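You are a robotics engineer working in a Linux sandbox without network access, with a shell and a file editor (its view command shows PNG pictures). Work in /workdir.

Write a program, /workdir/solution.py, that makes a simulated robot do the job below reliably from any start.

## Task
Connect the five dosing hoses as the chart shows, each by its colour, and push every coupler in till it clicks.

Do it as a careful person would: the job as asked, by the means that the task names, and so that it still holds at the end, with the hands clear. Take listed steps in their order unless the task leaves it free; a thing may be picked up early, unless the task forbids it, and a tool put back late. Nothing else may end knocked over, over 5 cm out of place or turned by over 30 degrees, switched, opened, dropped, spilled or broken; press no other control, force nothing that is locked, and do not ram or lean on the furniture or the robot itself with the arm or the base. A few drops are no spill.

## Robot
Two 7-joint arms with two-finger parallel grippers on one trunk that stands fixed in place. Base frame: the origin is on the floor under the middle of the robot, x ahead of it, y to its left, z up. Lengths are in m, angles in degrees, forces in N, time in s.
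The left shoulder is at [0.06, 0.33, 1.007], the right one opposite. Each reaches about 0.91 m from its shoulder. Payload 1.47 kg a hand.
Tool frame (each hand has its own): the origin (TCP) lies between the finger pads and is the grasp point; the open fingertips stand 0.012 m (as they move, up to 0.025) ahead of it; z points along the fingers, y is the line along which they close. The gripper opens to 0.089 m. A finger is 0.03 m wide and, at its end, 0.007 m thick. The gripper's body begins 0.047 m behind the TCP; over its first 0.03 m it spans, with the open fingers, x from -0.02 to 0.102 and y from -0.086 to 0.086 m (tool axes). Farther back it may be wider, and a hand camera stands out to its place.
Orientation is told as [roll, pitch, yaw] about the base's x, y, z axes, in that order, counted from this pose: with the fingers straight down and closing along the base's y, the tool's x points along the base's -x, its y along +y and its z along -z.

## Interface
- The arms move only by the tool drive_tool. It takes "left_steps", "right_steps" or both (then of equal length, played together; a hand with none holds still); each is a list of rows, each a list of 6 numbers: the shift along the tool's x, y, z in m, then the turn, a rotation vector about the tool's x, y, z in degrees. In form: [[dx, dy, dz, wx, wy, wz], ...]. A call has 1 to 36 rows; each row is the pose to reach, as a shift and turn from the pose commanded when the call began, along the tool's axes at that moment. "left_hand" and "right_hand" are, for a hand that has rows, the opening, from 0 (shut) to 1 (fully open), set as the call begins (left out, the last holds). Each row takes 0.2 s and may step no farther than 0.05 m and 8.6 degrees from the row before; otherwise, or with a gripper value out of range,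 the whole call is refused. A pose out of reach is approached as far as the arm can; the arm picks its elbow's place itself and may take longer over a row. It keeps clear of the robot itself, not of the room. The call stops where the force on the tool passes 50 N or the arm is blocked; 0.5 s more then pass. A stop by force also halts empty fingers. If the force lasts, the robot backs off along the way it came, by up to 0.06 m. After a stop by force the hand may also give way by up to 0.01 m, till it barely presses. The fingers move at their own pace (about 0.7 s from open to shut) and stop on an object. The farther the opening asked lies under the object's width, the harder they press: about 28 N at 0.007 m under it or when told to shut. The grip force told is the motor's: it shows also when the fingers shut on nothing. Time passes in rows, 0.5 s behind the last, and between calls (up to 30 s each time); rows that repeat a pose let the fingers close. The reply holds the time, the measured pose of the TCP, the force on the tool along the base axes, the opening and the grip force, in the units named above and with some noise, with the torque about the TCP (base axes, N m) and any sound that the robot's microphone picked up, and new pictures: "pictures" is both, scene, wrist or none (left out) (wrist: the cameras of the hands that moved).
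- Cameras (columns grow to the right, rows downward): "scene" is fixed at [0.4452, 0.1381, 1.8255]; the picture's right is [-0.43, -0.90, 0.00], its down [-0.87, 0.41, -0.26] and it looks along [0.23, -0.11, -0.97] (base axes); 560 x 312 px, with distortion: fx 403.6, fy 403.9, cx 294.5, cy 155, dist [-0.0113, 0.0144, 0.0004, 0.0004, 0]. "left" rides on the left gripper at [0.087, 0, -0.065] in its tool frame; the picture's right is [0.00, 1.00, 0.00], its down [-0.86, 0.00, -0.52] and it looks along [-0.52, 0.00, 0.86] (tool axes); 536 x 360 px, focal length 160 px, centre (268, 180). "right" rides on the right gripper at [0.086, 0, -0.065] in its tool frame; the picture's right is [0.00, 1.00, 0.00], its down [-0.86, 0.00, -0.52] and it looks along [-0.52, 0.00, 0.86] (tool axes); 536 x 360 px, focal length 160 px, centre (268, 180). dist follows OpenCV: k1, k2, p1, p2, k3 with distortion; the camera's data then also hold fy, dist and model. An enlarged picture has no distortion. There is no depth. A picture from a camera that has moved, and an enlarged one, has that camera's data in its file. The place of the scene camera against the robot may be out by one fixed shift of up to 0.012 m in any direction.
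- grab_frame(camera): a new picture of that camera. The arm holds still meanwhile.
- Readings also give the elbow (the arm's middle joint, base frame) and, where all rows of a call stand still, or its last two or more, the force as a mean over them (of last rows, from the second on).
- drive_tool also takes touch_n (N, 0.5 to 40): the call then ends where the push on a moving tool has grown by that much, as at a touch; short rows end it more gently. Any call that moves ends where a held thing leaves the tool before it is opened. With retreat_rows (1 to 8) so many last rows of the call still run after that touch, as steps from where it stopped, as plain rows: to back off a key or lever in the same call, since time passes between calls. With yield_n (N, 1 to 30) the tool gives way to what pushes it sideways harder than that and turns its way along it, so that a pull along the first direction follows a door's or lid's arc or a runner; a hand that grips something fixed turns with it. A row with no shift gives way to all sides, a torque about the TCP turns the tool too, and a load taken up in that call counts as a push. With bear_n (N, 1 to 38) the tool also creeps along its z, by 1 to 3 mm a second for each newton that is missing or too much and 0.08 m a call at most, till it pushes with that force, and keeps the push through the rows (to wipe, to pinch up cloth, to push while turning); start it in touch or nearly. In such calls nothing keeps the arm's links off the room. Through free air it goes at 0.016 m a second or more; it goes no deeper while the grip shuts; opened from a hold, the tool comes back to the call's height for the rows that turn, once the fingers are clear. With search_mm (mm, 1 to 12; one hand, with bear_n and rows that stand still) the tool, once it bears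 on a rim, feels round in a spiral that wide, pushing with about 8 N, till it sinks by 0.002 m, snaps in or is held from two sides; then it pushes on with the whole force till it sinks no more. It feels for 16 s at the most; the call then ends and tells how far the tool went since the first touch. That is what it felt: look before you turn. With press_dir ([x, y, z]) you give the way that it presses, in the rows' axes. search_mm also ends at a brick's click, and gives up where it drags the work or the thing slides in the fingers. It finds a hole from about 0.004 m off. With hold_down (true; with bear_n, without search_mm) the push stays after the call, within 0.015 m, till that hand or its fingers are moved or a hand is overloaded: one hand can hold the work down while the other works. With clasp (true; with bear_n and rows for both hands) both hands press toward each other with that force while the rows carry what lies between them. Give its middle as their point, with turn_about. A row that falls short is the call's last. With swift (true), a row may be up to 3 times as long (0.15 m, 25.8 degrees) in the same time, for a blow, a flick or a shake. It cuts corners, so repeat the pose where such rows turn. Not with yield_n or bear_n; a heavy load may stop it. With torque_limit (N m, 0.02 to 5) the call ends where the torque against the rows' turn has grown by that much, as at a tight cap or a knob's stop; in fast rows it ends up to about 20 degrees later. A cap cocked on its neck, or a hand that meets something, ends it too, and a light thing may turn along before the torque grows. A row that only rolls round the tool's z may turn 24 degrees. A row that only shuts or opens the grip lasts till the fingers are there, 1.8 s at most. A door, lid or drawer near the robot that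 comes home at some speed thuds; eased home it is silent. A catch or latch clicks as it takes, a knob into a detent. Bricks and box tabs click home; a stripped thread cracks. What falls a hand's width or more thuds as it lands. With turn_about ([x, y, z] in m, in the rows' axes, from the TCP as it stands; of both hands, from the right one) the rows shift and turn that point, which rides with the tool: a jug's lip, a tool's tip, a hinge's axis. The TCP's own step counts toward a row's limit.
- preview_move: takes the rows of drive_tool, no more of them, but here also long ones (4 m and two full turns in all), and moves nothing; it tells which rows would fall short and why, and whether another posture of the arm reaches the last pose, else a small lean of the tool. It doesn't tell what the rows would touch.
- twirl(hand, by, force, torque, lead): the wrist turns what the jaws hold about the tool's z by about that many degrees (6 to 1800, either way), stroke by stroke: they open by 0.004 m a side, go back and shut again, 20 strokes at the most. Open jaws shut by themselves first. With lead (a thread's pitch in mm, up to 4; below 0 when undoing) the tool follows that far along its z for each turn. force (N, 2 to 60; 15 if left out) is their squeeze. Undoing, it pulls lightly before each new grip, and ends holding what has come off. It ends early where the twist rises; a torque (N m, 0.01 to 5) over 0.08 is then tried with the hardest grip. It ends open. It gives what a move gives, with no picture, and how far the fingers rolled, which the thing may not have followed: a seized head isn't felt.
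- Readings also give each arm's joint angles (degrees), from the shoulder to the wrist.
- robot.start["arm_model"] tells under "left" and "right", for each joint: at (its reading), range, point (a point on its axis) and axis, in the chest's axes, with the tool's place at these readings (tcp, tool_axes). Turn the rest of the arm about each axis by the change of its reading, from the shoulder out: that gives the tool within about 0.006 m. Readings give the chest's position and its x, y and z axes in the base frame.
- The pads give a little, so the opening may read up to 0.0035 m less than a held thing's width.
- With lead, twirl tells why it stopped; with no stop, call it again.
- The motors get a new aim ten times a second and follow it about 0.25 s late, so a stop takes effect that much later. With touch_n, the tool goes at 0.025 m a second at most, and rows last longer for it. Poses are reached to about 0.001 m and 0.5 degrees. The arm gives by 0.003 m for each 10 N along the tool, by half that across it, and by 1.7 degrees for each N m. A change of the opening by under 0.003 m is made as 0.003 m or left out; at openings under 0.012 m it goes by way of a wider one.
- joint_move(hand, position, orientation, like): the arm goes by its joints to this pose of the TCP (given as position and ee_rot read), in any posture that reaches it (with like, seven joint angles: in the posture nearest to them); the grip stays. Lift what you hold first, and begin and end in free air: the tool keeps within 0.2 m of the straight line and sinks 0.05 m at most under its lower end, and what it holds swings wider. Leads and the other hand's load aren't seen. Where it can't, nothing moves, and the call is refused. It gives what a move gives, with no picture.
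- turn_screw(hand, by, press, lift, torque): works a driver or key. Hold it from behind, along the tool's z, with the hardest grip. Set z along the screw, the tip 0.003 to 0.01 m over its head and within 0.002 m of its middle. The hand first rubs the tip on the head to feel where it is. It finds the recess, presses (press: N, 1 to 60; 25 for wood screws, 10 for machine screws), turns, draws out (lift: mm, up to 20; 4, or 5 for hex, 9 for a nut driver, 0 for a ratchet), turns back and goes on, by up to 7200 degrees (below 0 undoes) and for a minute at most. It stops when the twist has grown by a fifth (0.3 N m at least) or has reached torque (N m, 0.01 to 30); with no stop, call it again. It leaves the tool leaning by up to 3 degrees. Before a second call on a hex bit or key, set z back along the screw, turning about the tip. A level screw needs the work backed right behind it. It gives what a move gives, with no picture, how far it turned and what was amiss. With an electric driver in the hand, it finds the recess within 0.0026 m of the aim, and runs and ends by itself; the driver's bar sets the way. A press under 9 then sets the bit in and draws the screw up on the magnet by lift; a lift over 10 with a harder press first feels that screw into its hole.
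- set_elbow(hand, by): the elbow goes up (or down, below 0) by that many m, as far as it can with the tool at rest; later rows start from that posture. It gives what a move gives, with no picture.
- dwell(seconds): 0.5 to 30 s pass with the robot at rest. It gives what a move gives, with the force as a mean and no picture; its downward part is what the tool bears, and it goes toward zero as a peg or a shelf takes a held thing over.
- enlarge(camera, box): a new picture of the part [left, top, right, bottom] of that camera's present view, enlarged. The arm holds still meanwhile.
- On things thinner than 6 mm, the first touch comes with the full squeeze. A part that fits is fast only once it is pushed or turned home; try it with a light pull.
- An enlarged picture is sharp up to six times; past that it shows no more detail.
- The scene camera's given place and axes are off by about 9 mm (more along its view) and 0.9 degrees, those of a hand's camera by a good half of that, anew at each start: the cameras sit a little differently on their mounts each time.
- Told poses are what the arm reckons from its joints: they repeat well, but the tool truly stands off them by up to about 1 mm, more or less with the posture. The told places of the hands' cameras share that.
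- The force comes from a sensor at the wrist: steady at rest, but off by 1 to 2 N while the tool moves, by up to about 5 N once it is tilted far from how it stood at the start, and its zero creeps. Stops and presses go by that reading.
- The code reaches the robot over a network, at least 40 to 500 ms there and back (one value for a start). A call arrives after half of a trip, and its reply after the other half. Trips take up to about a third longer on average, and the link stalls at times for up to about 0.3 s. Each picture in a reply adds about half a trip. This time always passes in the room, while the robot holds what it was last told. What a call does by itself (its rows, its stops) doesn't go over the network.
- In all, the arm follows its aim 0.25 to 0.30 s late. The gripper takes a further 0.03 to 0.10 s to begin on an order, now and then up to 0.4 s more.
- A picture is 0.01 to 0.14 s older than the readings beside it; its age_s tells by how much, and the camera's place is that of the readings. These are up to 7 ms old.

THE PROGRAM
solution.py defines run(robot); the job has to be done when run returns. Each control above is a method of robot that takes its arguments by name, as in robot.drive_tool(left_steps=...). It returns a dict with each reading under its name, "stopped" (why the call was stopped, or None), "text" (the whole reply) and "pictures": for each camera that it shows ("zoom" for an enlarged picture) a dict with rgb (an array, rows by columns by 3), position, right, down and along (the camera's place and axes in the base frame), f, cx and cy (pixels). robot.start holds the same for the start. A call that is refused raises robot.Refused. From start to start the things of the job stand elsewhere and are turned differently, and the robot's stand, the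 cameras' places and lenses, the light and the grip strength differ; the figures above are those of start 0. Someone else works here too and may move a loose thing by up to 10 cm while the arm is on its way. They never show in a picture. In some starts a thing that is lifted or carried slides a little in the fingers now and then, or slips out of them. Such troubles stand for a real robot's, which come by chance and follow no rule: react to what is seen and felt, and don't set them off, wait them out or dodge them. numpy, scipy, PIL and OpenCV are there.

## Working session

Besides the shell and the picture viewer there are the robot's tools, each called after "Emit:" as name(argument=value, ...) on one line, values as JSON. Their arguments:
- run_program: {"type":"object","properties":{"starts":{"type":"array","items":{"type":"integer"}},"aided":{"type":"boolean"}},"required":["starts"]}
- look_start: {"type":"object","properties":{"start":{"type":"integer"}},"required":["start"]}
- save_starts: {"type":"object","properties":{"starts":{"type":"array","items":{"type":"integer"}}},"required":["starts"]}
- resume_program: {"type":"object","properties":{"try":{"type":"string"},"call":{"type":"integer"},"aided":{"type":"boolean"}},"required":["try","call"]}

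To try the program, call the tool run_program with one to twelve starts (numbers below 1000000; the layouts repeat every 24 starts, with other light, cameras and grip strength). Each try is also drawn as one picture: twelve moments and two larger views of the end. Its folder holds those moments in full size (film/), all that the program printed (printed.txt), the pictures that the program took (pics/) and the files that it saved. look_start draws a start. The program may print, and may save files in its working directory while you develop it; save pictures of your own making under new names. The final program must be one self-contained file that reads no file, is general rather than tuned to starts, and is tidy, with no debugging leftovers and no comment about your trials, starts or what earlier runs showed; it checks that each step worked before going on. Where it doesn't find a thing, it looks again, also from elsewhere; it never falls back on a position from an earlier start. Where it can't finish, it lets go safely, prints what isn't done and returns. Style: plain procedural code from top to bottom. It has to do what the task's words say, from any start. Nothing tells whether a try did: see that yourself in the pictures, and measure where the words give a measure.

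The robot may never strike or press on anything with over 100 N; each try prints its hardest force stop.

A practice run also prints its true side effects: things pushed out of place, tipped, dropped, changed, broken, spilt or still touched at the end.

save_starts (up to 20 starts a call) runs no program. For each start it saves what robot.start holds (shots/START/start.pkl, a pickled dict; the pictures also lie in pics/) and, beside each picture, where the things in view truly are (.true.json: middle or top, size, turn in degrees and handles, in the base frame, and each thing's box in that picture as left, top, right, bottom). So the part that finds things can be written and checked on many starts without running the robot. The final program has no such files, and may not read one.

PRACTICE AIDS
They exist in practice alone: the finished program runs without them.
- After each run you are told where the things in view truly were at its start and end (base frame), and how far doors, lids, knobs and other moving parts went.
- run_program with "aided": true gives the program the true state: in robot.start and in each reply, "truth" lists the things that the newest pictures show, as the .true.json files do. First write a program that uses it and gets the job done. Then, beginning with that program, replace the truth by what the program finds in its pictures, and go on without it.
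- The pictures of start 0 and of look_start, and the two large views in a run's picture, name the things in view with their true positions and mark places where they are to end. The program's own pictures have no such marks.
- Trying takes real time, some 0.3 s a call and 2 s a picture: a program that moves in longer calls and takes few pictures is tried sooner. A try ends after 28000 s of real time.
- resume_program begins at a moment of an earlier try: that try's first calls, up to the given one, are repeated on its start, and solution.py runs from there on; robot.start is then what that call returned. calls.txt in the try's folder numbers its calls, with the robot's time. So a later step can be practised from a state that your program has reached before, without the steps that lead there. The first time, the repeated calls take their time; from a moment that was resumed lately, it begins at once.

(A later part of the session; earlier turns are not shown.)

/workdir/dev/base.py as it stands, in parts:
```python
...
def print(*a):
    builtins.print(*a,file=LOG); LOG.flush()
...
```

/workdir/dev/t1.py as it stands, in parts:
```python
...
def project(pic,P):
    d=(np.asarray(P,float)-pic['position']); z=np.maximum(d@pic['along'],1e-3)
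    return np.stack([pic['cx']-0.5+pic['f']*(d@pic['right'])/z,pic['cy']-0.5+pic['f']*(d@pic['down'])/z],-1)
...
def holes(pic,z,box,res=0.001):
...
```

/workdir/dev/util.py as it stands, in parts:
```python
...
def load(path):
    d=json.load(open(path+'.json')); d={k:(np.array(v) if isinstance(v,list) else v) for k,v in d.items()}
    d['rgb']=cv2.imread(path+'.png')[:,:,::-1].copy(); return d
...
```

View /workdir/v/m.png

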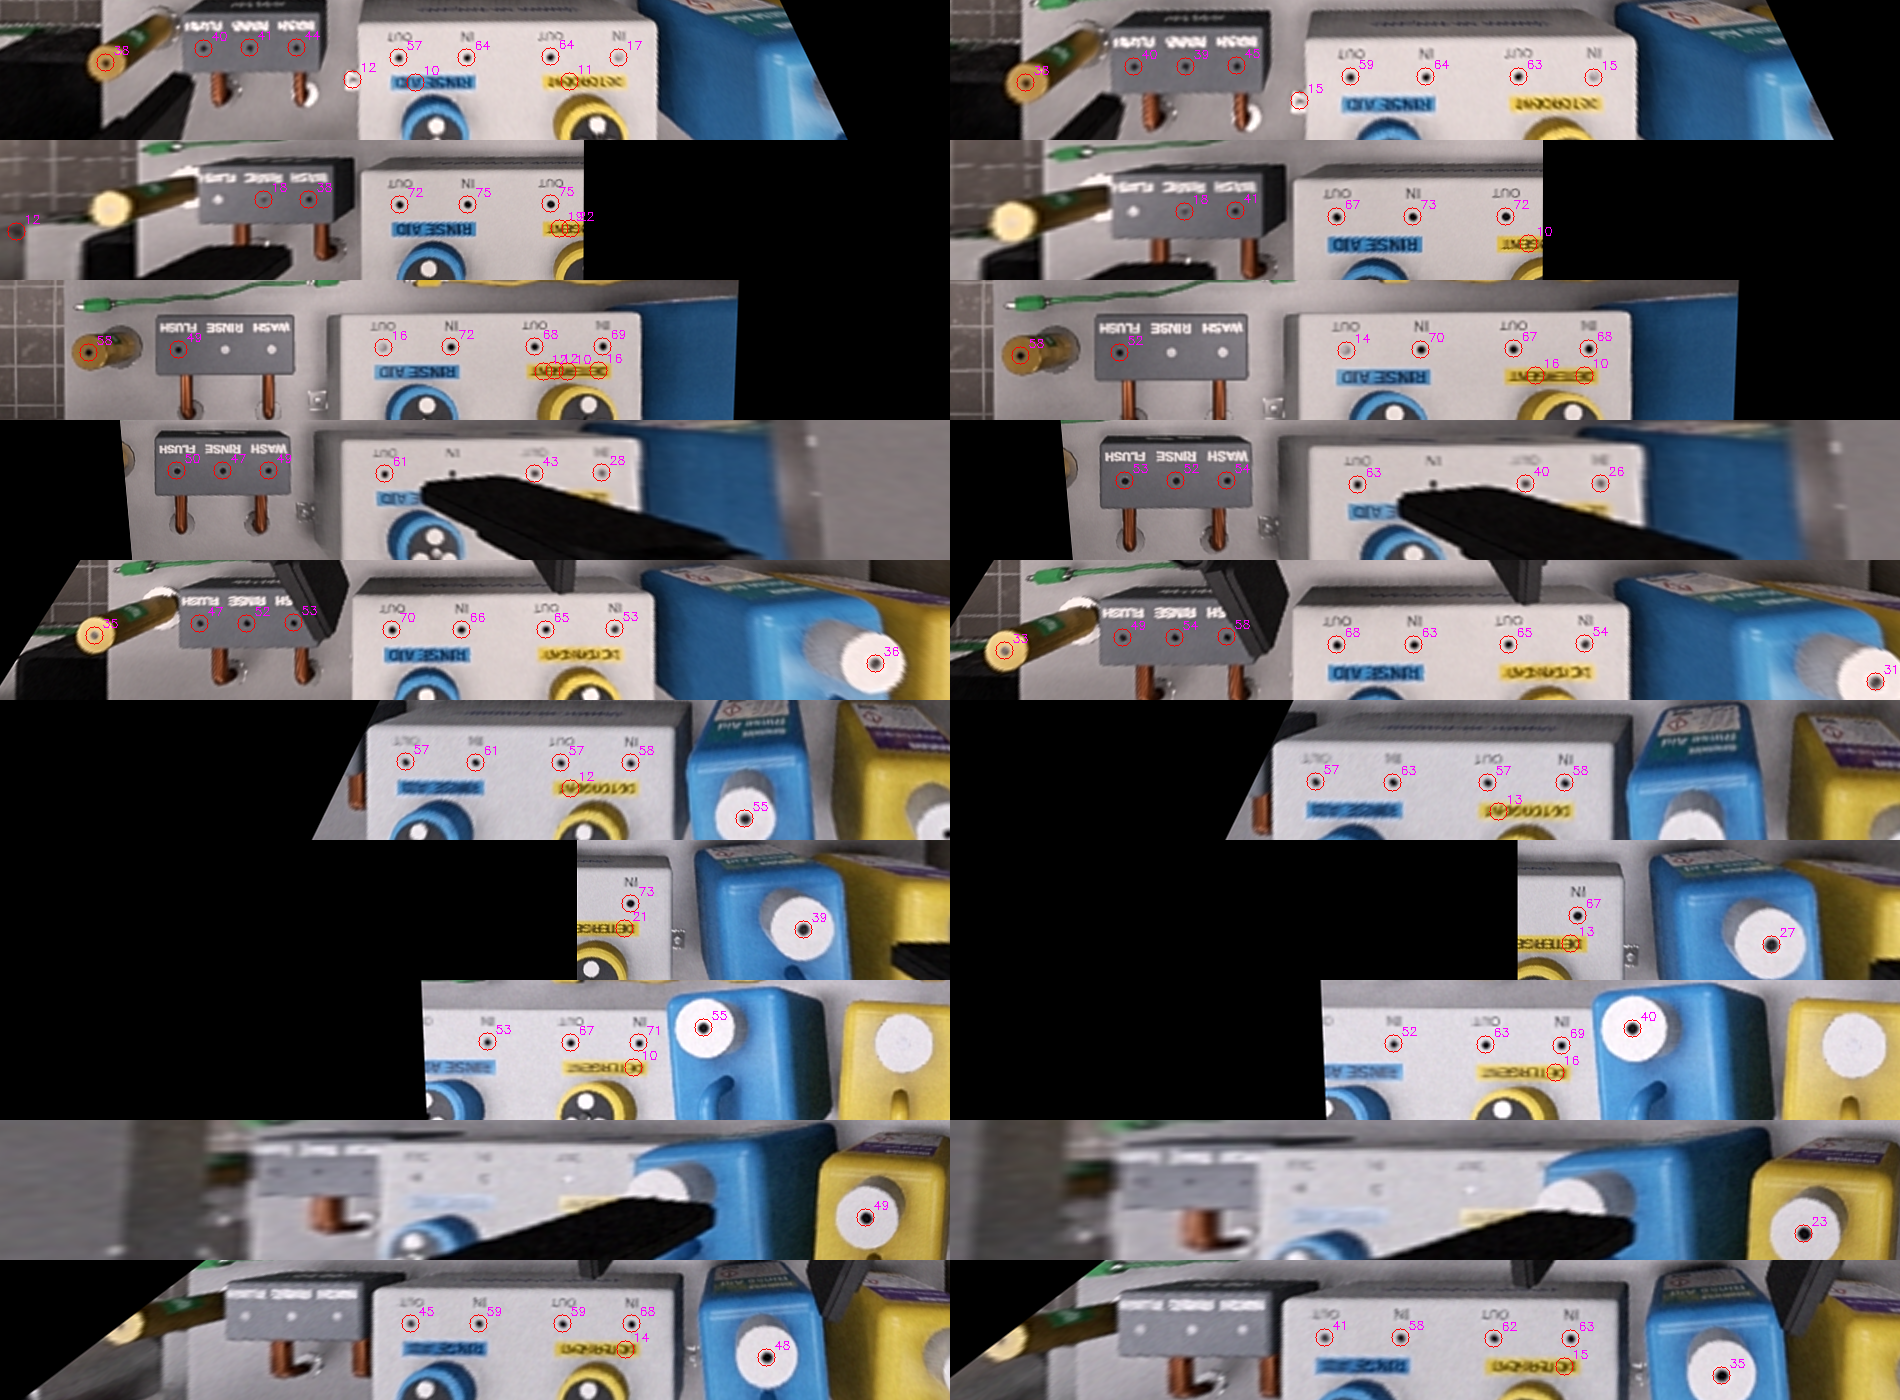

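```bash
cd /workdir; cat > dev/t2.py <<'EOF'
from t1 import *
R0=np.diag([-1.,1,-1])
def fixed(pic,c):
    Rc=np.column_stack([pic['right'],pic['down'],pic['along']])
    R=Rc@Rot.from_rotvec(c[3:]).as_matrix()
    return dict(pic,position=pic['position']+Rc@c[:3],right=R[:,0],down=R[:,1],along=R[:,2])
def go(st):
    V=pickle.load(open(f'runs/008_start{st}/views.pkl','rb'))
    cal=np.zeros((2,6))
    for tol in (0.013,0.004):
        obs=[];L=[]
        for z in (0.785,0.815,0.90):
            C=[]
            for k,(h,p,r) in enumerate(V):
                q=fixed(p,cal[int(h=='right')])
                c,_=holes(q,z,(0.64,0.86,-0.62,0.6))
                for x in c:
                    if x[3]>0.27 and q['position'][2]-z>0.5*np.linalg.norm(q['position']-x[:3]): C.append([*x,k,*project(q,x[:3])])
            C=np.array(C)
            while len(C):
                D=np.linalg.norm(C[:,None,:2]-C[None,:,:2],axis=2)<tol
                i=D.sum(1).argmax()
                m=np.linalg.norm(C[:,:2]-C[D[i],:2].mean(0),axis=1)<tol
                if m.sum()<3: break
                obs+=[(len(L),int(c[4]),c[5:7]) for c in C[m]]; L.append(C[m,:3].mean(0)); C=C[~m]
        L=np.array(L)
        def res(x):
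            cal=x[:12].reshape(2,6); P=x[12:].reshape(-1,3)
            pics=[fixed(p,cal[int(h=='right')]) for h,p,r in V]
            return np.r_[np.concatenate([(project(pics[k],P[l])-uv)/0.3 for l,k,uv in obs]),(cal/[.004,.004,.004,.006,.006,.006]).ravel()]
        s=least_squares(res,np.r_[cal.ravel(),L.ravel()],loss='soft_l1',x_scale=0.001)
        cal=s.x[:12].reshape(2,6); P=s.x[12:].reshape(-1,3)
    cov=np.linalg.pinv(s.jac.T@s.jac)
    print('start',st,'cal mm',cal[:,:3].ravel()*1000,'deg',np.degrees(cal[:,3:]).ravel().round(2)); print(' sd',np.sqrt(np.diag(cov))[:12]*1000)
    e=s.fun[:-12].reshape(-1,2)*0.3
    for l in np.argsort(-P[:,1]):
        m=[i for i,o in enumerate(obs) if o[0]==l]
        print('  ',P[l],len(m),np.linalg.norm(e[m],axis=1).round(2))
for st in (0,9,15,23): go(st)
EOF
PYTHONPATH=dev python3 dev/t2.py
```

```text
Traceback (most recent call last):
  File "/workdir/dev/t2.py", line 1, in <module>
    from t1 import *
  File "/workdir/dev/t1.py", line 1, in <module>
    import pickle,numpy as np,cv2,sys
ModuleNotFoundError: No module named 'cv2'
```

```bash
cd /workdir && ls && ls dev runs && cat dev/base.py && cat dev/kin2.py && cat dev/e5.py
```

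```text
dev
pics
runs
shots
solution.py
start0
v
dev:
base.py
e1.py
e2.py
e3.py
e4.py
e5.py
kin.py
kin2.py
mont.py
t1.py
t2.py
util.py

runs:
003_start0
004_start0
005_start0
006_start0
007_start0
008_start0
008_start15
008_start23
008_start9
import numpy as np, cv2, pickle
from scipy.spatial.transform import Rotation as Rot
R0 = np.diag([-1.0, 1.0, -1.0])
def unit(v):
    v=np.asarray(v,float); return v/np.linalg.norm(v)
def pose(r,h):
    return np.array(r[h+'_position'],float), Rot.from_euler('xyz',r[h+'_ee_rot'],degrees=True).as_matrix()@R0
def rpy(R): return Rot.from_matrix(R@R0).as_euler('xyz',degrees=True)
def frm(r,p,y): return Rot.from_euler('xyz',[r,p,y],degrees=True).as_matrix()@R0
def axes(z,x):
    z=unit(z); x=unit(np.asarray(x,float)-np.dot(x,z)*z); return np.column_stack([x,np.cross(z,x),z])
S={}
import builtins
LOG=open('log.txt','w')
def print(*a):
    builtins.print(*a,file=LOG); LOG.flush()
def note(r):
    S['r']=r
    s={k:r[k] for k in r if k not in('text','pictures','truth','arm_model')}
    return r
def go(robot,h,p,R,step=0.04,turn=8,**kw):
    p0,Ra=pose(S['r'],h); p=np.array(p,float)
    d=Ra.T@(p-p0); w=Rot.from_matrix(Ra.T@R).as_rotvec(degrees=True)
    n=int(max(1,np.ceil(np.linalg.norm(d)/step),np.ceil(np.linalg.norm(w)/turn)))
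    if n>35:
        go(robot,h,(p+p0)/2,Ra@Rot.from_rotvec(w/2,degrees=True).as_matrix(),step,turn,**kw)
        return go(robot,h,p,R,step,turn,**kw)
    rows=[list(np.r_[d,w]*(i+1)/n) for i in range(n)]
    if 'touch_n' not in kw: rows.append(rows[-1])
    if 'grip' in kw: kw[h+'_hand']=kw.pop('grip')
    r=note(robot.drive_tool(**{h+'_steps':rows},**kw))
    q,Rq=pose(r,h)
    print(h,'go',np.round(p,4),'got',q,'ang',round(np.degrees(Rot.from_matrix(Rq.T@R).magnitude()),1),r['stopped'],'F',r[h+'_ft_force'],'gap',r[h+'_finger_gap'],r[h+'_joint angles'],'t',r['clock'])
    return r
def proj(pic,P):
    d=np.asarray(P,float)-pic['position']; z=d@pic['along']
    return np.stack([pic['cx']+pic['f']*(d@pic['right'])/z,pic['cy']+pic['f']*(d@pic['down'])/z],-1)
def zoom(robot,cam,pic,P,k):
    u,v=proj(pic,P); H,W=pic['rgb'].shape[:2]; w,hh=W/k,H/k
    l=np.clip(u-w/2,0,W-w); t=np.clip(v-hh/2,0,H-hh)
    r=robot.enlarge(camera=cam,box=[int(l),int(t),int(l+w),int(t+hh)])
    z=r['pictures']['zoom']
    return z

def toolR(u,n,a):
    a=np.radians(a); u=unit(u); n=unit(n-np.dot(n,u)*u)
    return axes(-n*np.cos(a)+u*np.sin(a),-u*np.cos(a)-n*np.sin(a))
Z=np.array([0,0,1.])
def couplers(r,col):
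    return [t for t in r['truth'] if t['name']==col+' coupler']
def show(r,col):
    print('   truth',[(t['centre'],t['tilt'],t['yaw']) for t in couplers(r,col)])
def extra(r):
    print('   |',[l for l in r['text'].split('\n') if not any(l.startswith(k) for k in ('left_','right_','chest','clock'))], r.get('left_grasp_force'),r.get('right_grasp_force'),r.get('left_moment'),r.get('right_moment'))
def fk(h,q):
    m=S['model'][h]; q=np.atleast_2d(q); N=len(q)
    R=np.tile(np.eye(3),(N,1,1)); t=np.tile(S['chest'],(N,1)); P=[];A=[]
    for i in range(7):
        a=unit(m['axis'][i]); p=np.array(m['point'][i])
        P.append(R@p+t); A.append(R@a)
        Ri=Rot.from_rotvec(np.radians(q[:,i:i+1]-m['at'][i])*a).as_matrix()
        t=t+np.einsum('nij,nj->ni',R,p-Ri@p); R=R@Ri
    return R@np.array(m['tcp'])+t, R@np.array(m['tool_axes']).T, np.stack(P,1), np.stack(A,1)
def ik(h,p,R,q0,iters=60):
    lo,hi=np.array(S['model'][h]['range']).T
    p=np.atleast_2d(p); R=np.asarray(R).reshape(-1,3,3); q=np.broadcast_to(np.array(q0,float),(len(p),7)).copy()
    for it in range(iters):
        a,Ra,P,A=fk(h,q)
        e=np.hstack([p-a,0.3*Rot.from_matrix(R@Ra.transpose(0,2,1)).as_rotvec()])
        J=np.concatenate([np.cross(A,a[:,None]-P),0.3*A],2).transpose(0,2,1)
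        w=0.03*(1-it/iters)**3+1e-4
        pull=np.array([0,0,1,0,0.6,0,0])*w
        H=J.transpose(0,2,1)@J+np.diag(pull**2+1e-4*(1.02-it/iters))
        g=np.einsum('nji,nj->ni',J,e)-pull**2*np.radians(q)
        dq=np.degrees(np.linalg.solve(H,g[...,None])[...,0])
        dq*=np.minimum(1,20/np.abs(dq).max(1,keepdims=True).clip(1e-9))
        q=np.clip(q+dq,lo+5,hi-5)
    return q,np.linalg.norm(e,axis=1)
def jm(robot,h,p,R,seed=None):
    q0=S['r'][h+'_joint angles'] if seed is None else seed
    q,e=ik(h,p,R,q0)
    t0=S['r']['clock']
    r=note(robot.joint_move(hand=h,position=[float(v) for v in p],orientation=[float(v) for v in rpy(R)],like=[float(v) for v in q[0]]))
    a,Ra=pose(r,h)
    print(h,'jm',np.round(p,4),'got',a,'ang',round(np.degrees(Rot.from_matrix(Ra.T@R).magnitude()),1),'like',np.round(q[0]),round(e[0],4),r[h+'_joint angles'],r['stopped'],'dt',round(r['clock']-t0,1),r[h+'_ft_force'])
    return r
def init(robot):
    note(robot.start); S['model']=robot.start['arm_model']; S['chest']=np.array(robot.start['chest position'])
def snap(robot,h):
    r=robot.grab_frame(camera=h); p=r['pictures'][h]
    S.setdefault('views',[]).append((h,p,{k:v for k,v in S['r'].items() if k.startswith(h)}))
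def run(robot):
    init(robot)
    for h,s in (('right',-1),('left',1)):
        if h=='right': jm(robot,'left',[0.40,0.33,1.1],frm(0,0,30))
        c=0.0 if h=='left' else 0.04
        jm(robot,h,[0.62,s*(0.20+c),1.03],frm(0,0,s*15)); snap(robot,h)
        jm(robot,h,[0.62,s*(0.14+c),1.0],frm(0,0,s*90)); snap(robot,h)
        jm(robot,h,[0.66,s*(0.30+c),1.0],frm(0,30,180)); snap(robot,h)
        jm(robot,h,[0.62,s*(0.28+c),1.0],frm(0,0,s*265)); snap(robot,h)
        jm(robot,h,[0.60,s*(0.2+c),1.0],frm(0,30,180))
        jm(robot,h,[0.62,s*(0.12+c),0.97],frm(0,65,s*170)); snap(robot,h)
        robot.enlarge(camera=h,box=[134,0,402,180])
        jm(robot,h,[0.45,s*0.36,1.05],frm(0,30,180))
    pickle.dump(S['views'],open('views.pkl','wb'))
```

```bash
cd /workdir && cat dev/t1.py && cat dev/t2.py && cat dev/util.py && cat dev/mont.py && nproc && free -g
```

```text
import pickle,numpy as np,cv2,sys
from scipy import ndimage
from scipy.optimize import least_squares
from scipy.spatial.transform import Rotation as Rot
np.set_printoptions(precision=4,suppress=True,linewidth=200)
def project(pic,P):
    d=(np.asarray(P,float)-pic['position']); z=np.maximum(d@pic['along'],1e-3)
    return np.stack([pic['cx']-0.5+pic['f']*(d@pic['right'])/z,pic['cy']-0.5+pic['f']*(d@pic['down'])/z],-1)
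def plan_view(pic,z,x0,x1,y0,y1,res=0.001):
    X,Y=np.meshgrid(np.arange(x0,x1,res),np.arange(y0,y1,res),indexing='ij')
    uv=project(pic,np.stack([X,Y,np.full_like(X,z)],-1)).astype(np.float32)
    return cv2.remap(pic['rgb'],uv[...,0],uv[...,1],cv2.INTER_CUBIC),X,Y
def holes(pic,z,box,res=0.001):
    im,X,Y=plan_view(pic,z,*box,res)
    g=im.astype(np.float32).max(2)
    k=0.001/res
    core=cv2.GaussianBlur(g,(0,0),1.4*k); soft=cv2.GaussianBlur(g,(0,0),0.8*k)
    ring=np.stack([np.roll(soft,(int(round(6.5*k*np.cos(t))),int(round(6.5*k*np.sin(t)))),(0,1)) for t in np.arange(12)*np.pi/6])
    lo,mid=ring.min(0),np.median(ring,0)
    score=(lo-core)/(mid+25)-0.3*(ring.max(0)-lo)/(mid+25)
    peak=(score==ndimage.maximum_filter(score,int(9*k)))&(score>0.10)
    out=[]
    r=int(round(6*k))
    for i,j in zip(*np.nonzero(peak)):
        if min(i,j)<8*k or i>=g.shape[0]-8*k or j>=g.shape[1]-8*k: continue
        w=np.clip(0.7*lo[i,j]+0.3*core[i,j]-g[i-r:i+r+1,j-r:j+r+1],0,None)
        ii,jj=np.mgrid[-r:r+1,-r:r+1]; w*=(ii**2+jj**2<=r*r)
        if w.sum()<=0: continue
        out.append([X[i,j]+res*(w*ii).sum()/w.sum(),Y[i,j]+res*(w*jj).sum()/w.sum(),z,score[i,j]])
    return np.array(out).reshape(-1,4),im
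if __name__=='__main__':
  V=pickle.load(open(f'runs/008_start{sys.argv[1]}/views.pkl','rb'))
  rows=[]
  for h,p,r in V:
    ims=[]
    for z in (0.815,0.785):
        c,im=holes(p,z,(0.66,0.80,-0.6,0.35))
        im=im[:,:,::-1].copy()
        for x,y,_,s in c:
            cv2.circle(im,(int((y+0.6)*1000),int((x-0.66)*1000)),9,(0,0,255),1); cv2.putText(im,'%d'%(s*100),(int((y+0.6)*1000)+8,int((x-0.66)*1000)-8),0,0.4,(255,0,255))
        ims.append(im)
    rows.append(np.hstack(ims))
  cv2.imwrite('v/m.png',np.vstack(rows))
from t1 import *
R0=np.diag([-1.,1,-1])
def fixed(pic,c):
    Rc=np.column_stack([pic['right'],pic['down'],pic['along']])
    R=Rc@Rot.from_rotvec(c[3:]).as_matrix()
    return dict(pic,position=pic['position']+Rc@c[:3],right=R[:,0],down=R[:,1],along=R[:,2])
def go(st):
    V=pickle.load(open(f'runs/008_start{st}/views.pkl','rb'))
    cal=np.zeros((2,6))
    for tol in (0.013,0.004):
        obs=[];L=[]
        for z in (0.785,0.815,0.90):
            C=[]
            for k,(h,p,r) in enumerate(V):
                q=fixed(p,cal[int(h=='right')])
                c,_=holes(q,z,(0.64,0.86,-0.62,0.6))
                for x in c:
                    if x[3]>0.27 and q['position'][2]-z>0.5*np.linalg.norm(q['position']-x[:3]): C.append([*x,k,*project(q,x[:3])])
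            C=np.array(C)
            while len(C):
                D=np.linalg.norm(C[:,None,:2]-C[None,:,:2],axis=2)<tol
                i=D.sum(1).argmax()
                m=np.linalg.norm(C[:,:2]-C[D[i],:2].mean(0),axis=1)<tol
                if m.sum()<3: break
                obs+=[(len(L),int(c[4]),c[5:7]) for c in C[m]]; L.append(C[m,:3].mean(0)); C=C[~m]
        L=np.array(L)
        def res(x):
            cal=x[:12].reshape(2,6); P=x[12:].reshape(-1,3)
            pics=[fixed(p,cal[int(h=='right')]) for h,p,r in V]
            return np.r_[np.concatenate([(project(pics[k],P[l])-uv)/0.3 for l,k,uv in obs]),(cal/[.004,.004,.004,.006,.006,.006]).ravel()]
        s=least_squares(res,np.r_[cal.ravel(),L.ravel()],loss='soft_l1',x_scale=0.001)
        cal=s.x[:12].reshape(2,6); P=s.x[12:].reshape(-1,3)
    cov=np.linalg.pinv(s.jac.T@s.jac)
    print('start',st,'cal mm',cal[:,:3].ravel()*1000,'deg',np.degrees(cal[:,3:]).ravel().round(2)); print(' sd',np.sqrt(np.diag(cov))[:12]*1000)
    e=s.fun[:-12].reshape(-1,2)*0.3
    for l in np.argsort(-P[:,1]):
        m=[i for i,o in enumerate(obs) if o[0]==l]
        print('  ',P[l],len(m),np.linalg.norm(e[m],axis=1).round(2))
for st in (0,9,15,23): go(st)
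import json,numpy as np,cv2
def load(path):
    d=json.load(open(path+'.json')); d={k:(np.array(v) if isinstance(v,list) else v) for k,v in d.items()}
    d['rgb']=cv2.imread(path+'.png')[:,:,::-1].copy(); return d
def ray(p,u,v):
    d=p['along']+p['right']*(u-p['cx'])/p['f']+p['down']*(v-p['cy'])/p.get('fy',p['f']); return d/np.linalg.norm(d)
def tri(obs):
    A=np.zeros((3,3));b=np.zeros(3)
    for p,u,v in obs:
        d=ray(p,u,v);M=np.eye(3)-np.outer(d,d);A+=M;b+=M@p['position']
    return np.linalg.solve(A,b)
def onz(p,u,v,z):
    d=ray(p,u,v); return p['position']+d*(z-p['position'][2])/d[2]
import sys,cv2,numpy as np,glob,os
def mont(files,out,cols=3,scale=1.0):
    ims=[]
    for f in files:
        im=cv2.imread(f); 
        im=cv2.resize(im,(int(536*scale),int(536*scale*im.shape[0]/im.shape[1])),interpolation=cv2.INTER_CUBIC)
        H=int(360*scale)
        if im.shape[0]>H: im=cv2.resize(im,(int(im.shape[1]*H/im.shape[0]),H))
        c=np.zeros((H,int(536*scale),3),np.uint8); c[:im.shape[0],:im.shape[1]]=im
        cv2.putText(c,os.path.basename(f)[:-4],(4,14),0,0.5,(0,0,0),3);cv2.putText(c,os.path.basename(f)[:-4],(4,14),0,0.5,(0,255,255),1)
        ims.append(c)
    while len(ims)%cols: ims.append(np.zeros_like(ims[0]))
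    cv2.imwrite(out,np.vstack([np.hstack(ims[i:i+cols]) for i in range(0,len(ims),cols)]))
if __name__=='__main__':
    mont(sys.argv[4:],sys.argv[1],int(sys.argv[2]),float(sys.argv[3]))
2
               total        used        free      shared  buff/cache   available
Mem:               3           0           3           0           0           3
Swap:              0           0           0
```

```bash
cd /workdir && time python3 dev/t2.py
```

```text
start 0 cal mm [ 5.5878  5.2058  7.2786 -5.8163  2.7869 -1.5439] deg [ 0.05 -0.18  0.09  0.02 -0.09  0.07]
 sd [0.4836 1.1245 0.5229 3.4994 1.0653 1.3483 0.5922 0.8544 0.4633 2.7937 1.5815 1.6209]
   [0.7274 0.1263 0.8091] 5 [0.05 0.05 0.07 0.03 0.08]
   [0.7272 0.0541 0.8092] 5 [0.07 0.07 0.09 0.1  0.04]
   [ 0.7256 -0.0328  0.8103] 4 [0.11 0.01 0.04 0.16]
   [ 0.7272 -0.0342  0.8088] 3 [0.01 0.04 0.05]
   [ 0.7257 -0.1049  0.8105] 4 [0.1  0.04 0.06 0.11]
   [ 0.7271 -0.1063  0.8088] 3 [0.04 0.02 0.06]
   [ 0.7305 -0.2213  0.7848] 5 [0.04 0.15 0.13 0.03 0.05]
   [ 0.7302 -0.2745  0.7854] 4 [0.06 0.02 0.01 0.06]
   [ 0.7303 -0.3277  0.7853] 4 [0.03 0.17 0.03 0.07]
   [ 0.7302 -0.4147  0.811 ] 4 [0.01 0.16 0.09 0.07]
start 9 cal mm [-2.553   0.041  -2.3313  4.3244 -0.1949  0.5474] deg [-0.04 -0.33  0.37 -0.05  0.2   0.63]
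 sd [0.3799 1.0708 0.5263 3.4053 0.7195 0.7266 0.7558 0.9616 0.5244 2.7566 1.9282 1.7431]
   [0.7263 0.2265 0.8099] 3 [0.06 0.08 0.03]
   [0.726  0.1541 0.8104] 4 [0.11 0.1  0.07 0.09]
   [0.7259 0.0659 0.8101] 4 [0.11 0.1  0.06 0.09]
   [ 0.7255 -0.0052  0.8106] 4 [0.09 0.05 0.09 0.12]
   [ 0.7258 -0.006   0.8102] 4 [0.07 0.09 0.05 0.13]
   [ 0.7294 -0.1216  0.7855] 8 [0.05 0.14 0.15 0.03 0.11 0.03 0.13 0.1 ]
   [ 0.7295 -0.1748  0.7853] 7 [0.05 0.07 0.07 0.08 0.07 0.08 0.1 ]
   [ 0.7295 -0.2278  0.7852] 5 [0.04 0.09 0.09 0.07 0.08]
   [ 0.7294 -0.315   0.8105] 4 [0.07 0.06 0.09 0.01]
start 15 cal mm [ -0.3152  -2.0003  -6.0527  -5.5419   2.7488 -10.0286] deg [-0.18  0.32 -0.32 -0.24 -0.03  0.21]
 sd [0.4391 0.8392 0.6002 3.1094 0.9951 2.0365 0.4612 0.7814 0.4319 2.3853 1.144  1.7853]
   [0.719  0.3018 0.8959] 3 [0.   0.01 0.01]
   [0.7089 0.1539 0.8959] 4 [0.09 0.06 0.04 0.06]
   [0.725  0.0261 0.8104] 3 [0.08 0.07 0.07]
   [0.7268 0.0261 0.8097] 4 [0.1  0.09 0.08 0.03]
   [ 0.7251 -0.0456  0.8101] 4 [0.07 0.05 0.05 0.07]
   [ 0.7268 -0.046   0.8097] 3 [0.03 0.04 0.08]
   [ 0.7251 -0.1337  0.8103] 4 [0.04 0.06 0.05 0.02]
   [ 0.7267 -0.1338  0.8098] 3 [0.03 0.11 0.17]
   [ 0.7253 -0.2058  0.81  ] 3 [0.1  0.1  0.03]
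   [ 0.729  -0.3218  0.7857] 4 [0.03 0.06 0.03 0.05]
   [ 0.729  -0.3746  0.7858] 3 [0.06 0.02 0.02]
   [ 0.729  -0.4275  0.7859] 4 [0.04 0.06 0.04 0.04]
   [ 0.7293 -0.5146  0.8107] 3 [0.09 0.04 0.09]
start 23 cal mm [ 1.9196 -1.3768 -9.0005 -2.9409  0.3707  5.1226] deg [ 0.49 -0.01  0.25  0.39  0.07 -0.  ]
 sd [0.397  1.1028 0.4832 3.571  0.9273 0.9655 0.4512 0.7108 0.4071 2.141  1.1675 1.7238]
   [0.7656 0.1952 0.8968] 5 [0.03 0.19 0.23 0.46 0.08]
   [0.7256 0.0764 0.8108] 5 [0.05 0.04 0.01 0.07 0.02]
   [0.7257 0.0044 0.8106] 4 [0.08 0.06 0.07 0.13]
   [0.7256 0.0041 0.8111] 4 [0.04 0.13 0.18 0.07]
   [ 0.7258 -0.0835  0.8109] 5 [0.04 0.03 0.08 0.06 0.06]
   [ 0.7261 -0.0843  0.81  ] 3 [0.13 0.11 0.13]
   [ 0.7257 -0.1552  0.8111] 5 [0.06 0.14 0.05 0.09 0.2 ]
   [ 0.73   -0.2708  0.7861] 5 [0.14 0.16 0.09 0.03 0.08]
   [ 0.73   -0.3236  0.7863] 4 [0.12 0.17 0.05 0.05]
   [ 0.7302 -0.3764  0.7861] 3 [0.18 0.07 0.06]
   [ 0.7302 -0.4629  0.8111] 4 [0.24 0.09 0.06 0.1 ]
real	0m21.280s
user	0m25.336s
sys	0m1.263s
```

View /workdir/start0/pics/000_scene.png

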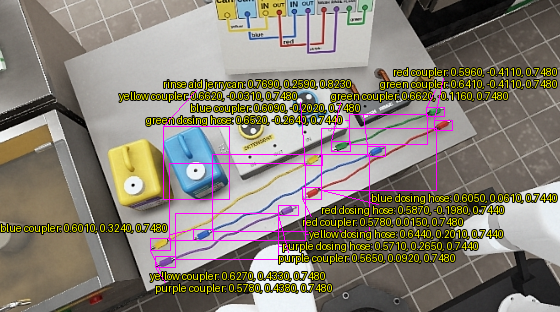

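```bash
cd /workdir && ls runs/006_start0/pics runs/007_start0/pics runs/008_start9/pics | grep -v json | tr '\n' ' '; cat shots/0/pics/000_scene.true.json | head -c 2500
```

```text
runs/006_start0/pics: 000_left.png 000_right.png 000_scene.png 005_left.png 008_left.png 009_left.png 009_scene.png 011_left.png 011_scene.png 012_left.png 012_scene.png 013_zoom.png 015_left.png 015_scene.png 016_zoom.png 017_left.png 018_left.png 018_scene.png 019_left.png 019_scene.png 020_left.png 020_scene.png  runs/007_start0/pics: 000_left.png 000_right.png 000_scene.png 005_right.png 006_right.png 006_scene.png 008_scene.png 009_right.png 009_scene.png 010_zoom.png 012_right.png 014_right.png 014_scene.png 015_zoom.png 016_right.png 017_right.png 019_right.png 019_scene.png 024_right.png 025_right.png 025_scene.png 028_scene.png 029_right.png 029_scene.png 030_zoom.png 032_right.png 034_right.png 034_scene.png 035_zoom.png 036_right.png 037_right.png 039_right.png 039_scene.png 041_right.png  runs/008_start9/pics: 000_left.png 000_right.png 000_scene.png 003_right.png 006_right.png 008_right.png 011_right.png 015_right.png 016_zoom.png 020_left.png 022_left.png 025_left.png 027_left.png 031_left.png 032_zoom.png {"time_s": 0.0, "things": [{"name": "blue dosing hose", "centre": [0.605, 0.061, 0.744], "corners": [[0.608, -0.179, 0.748], [0.601, 0.301, 0.748], [0.601, 0.301, 0.748], [0.608, -0.179, 0.748]], "top_z": 0.748, "box": [212, 154, 369, 231]}, {"name": "blue coupler", "centre": [0.601, 0.324, 0.748], "size": [0.016, 0.018, 0.054], "yaw": -29.0, "tilt": 90, "foot_top_z": [0.74, 0.756], "box": [193, 229, 213, 240]}, {"name": "blue coupler", "centre": [0.609, -0.202, 0.748], "size": [0.016, 0.018, 0.054], "yaw": -26.0, "tilt": 90, "foot_top_z": [0.74, 0.756], "box": [367, 146, 385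, 156]}, {"name": "green dosing hose", "centre": [0.652, -0.264, 0.744], "corners": [[0.661, -0.139, 0.748], [0.661, -0.139, 0.748], [0.642, -0.388, 0.748], [0.642, -0.388, 0.748]], "top_z": 0.748, "box": [349, 114, 427, 144]}, {"name": "green coupler", "centre": [0.662, -0.116, 0.748], "size": [0.016, 0.018, 0.054], "yaw": -31.0, "tilt": 90, "foot_top_z": [0.74, 0.756], "box": [331, 141, 350, 151]}, {"name": "green coupler", "centre": [0.641, -0.411, 0.748], "size": [0.016, 0.018, 0.054], "yaw": -16.0, "tilt": 90, "foot_top_z": [0.74, 0.756], "box": [426, 107, 444, 116]}, {"name": "red dosing hose", "centre": [0.587, -0.198, 0.744], "corners": [[0.595, -0.388, 0.748], [0.579, -0.008, 0.748], [0.579, -0.008, 0.748], [0.595, -0.388, 0.748]], "top_z": 0.748, "box": [321, 128, 436, 190]}, {"name": "red coupler", "centre": [0.578, 0.015, 0.748], "size": [0.016, 0.018, 0.054], "yaw": 6.0, "tilt": 90, "foot_top_z": [0.74, 0.756], "box": [302, 187, 321, 199]}, {"name": "red coupler", "centre": [0.596, -0.411, 0.748], "size": [0.016, 0.018, 0.054], "yaw": 2.0, "tilt": 90, "foot_top_z": [0.74, 0.756], "box": [434, 120, 452, 130]}, {"name": "yellow dosing hose", "centre": [0.644, 0.201, 0.744], "corners": [[0.66, -0.008, 0.748], [0.629, 0.41, 0.748], [0.629, 0.41, 0.748], [0.66, -0.008, 0.748]], "top_z": 0.748, "box": [169, 163, 305, 240]}, {"name": "yellow coupler", "centre": [0.627, 0.433, 0.748], "size": [0.016, 0.018, 0.054], "yaw": 17.0, "tilt": 90, "foot_top_z": [0.74, 0.756], "box": [150, 238, 170, 250]}, {"name": "yellow coupler", "centre": [0.662, -0.031, 0.748], "size": [0.016, 0.018, 0.054], "yaw": 34.0, "tilt": 90, "foot_top_z": [0.74, 0.756], "box": [304, 154, 322, 165]}, {"name": "purple dosing hose", "centre": [0.571, 0.265, 0.744], "corners": [[0.565, 0.115, 0.748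], [0.577, 0.415, 0.748], [0.577, 0.415, 0.748], [0.565, 0.115, 0.748]], "top_z": 0.748, "box": [175, 213, 278, 259]},
```

```bash
cd /workdir && python3 dev/mont.py v/m.png 3 1.0 runs/007_start0/pics/{005_right,006_right,010_zoom,015_zoom,024_right,025_right,030_zoom,035_zoom,025_scene}.png && python3 dev/mont.py v/m2.png 4 0.8 $(for i in $(seq 0 23); do echo shots/$i/pics/000_left.png; done)
```

```text
(no output)
```

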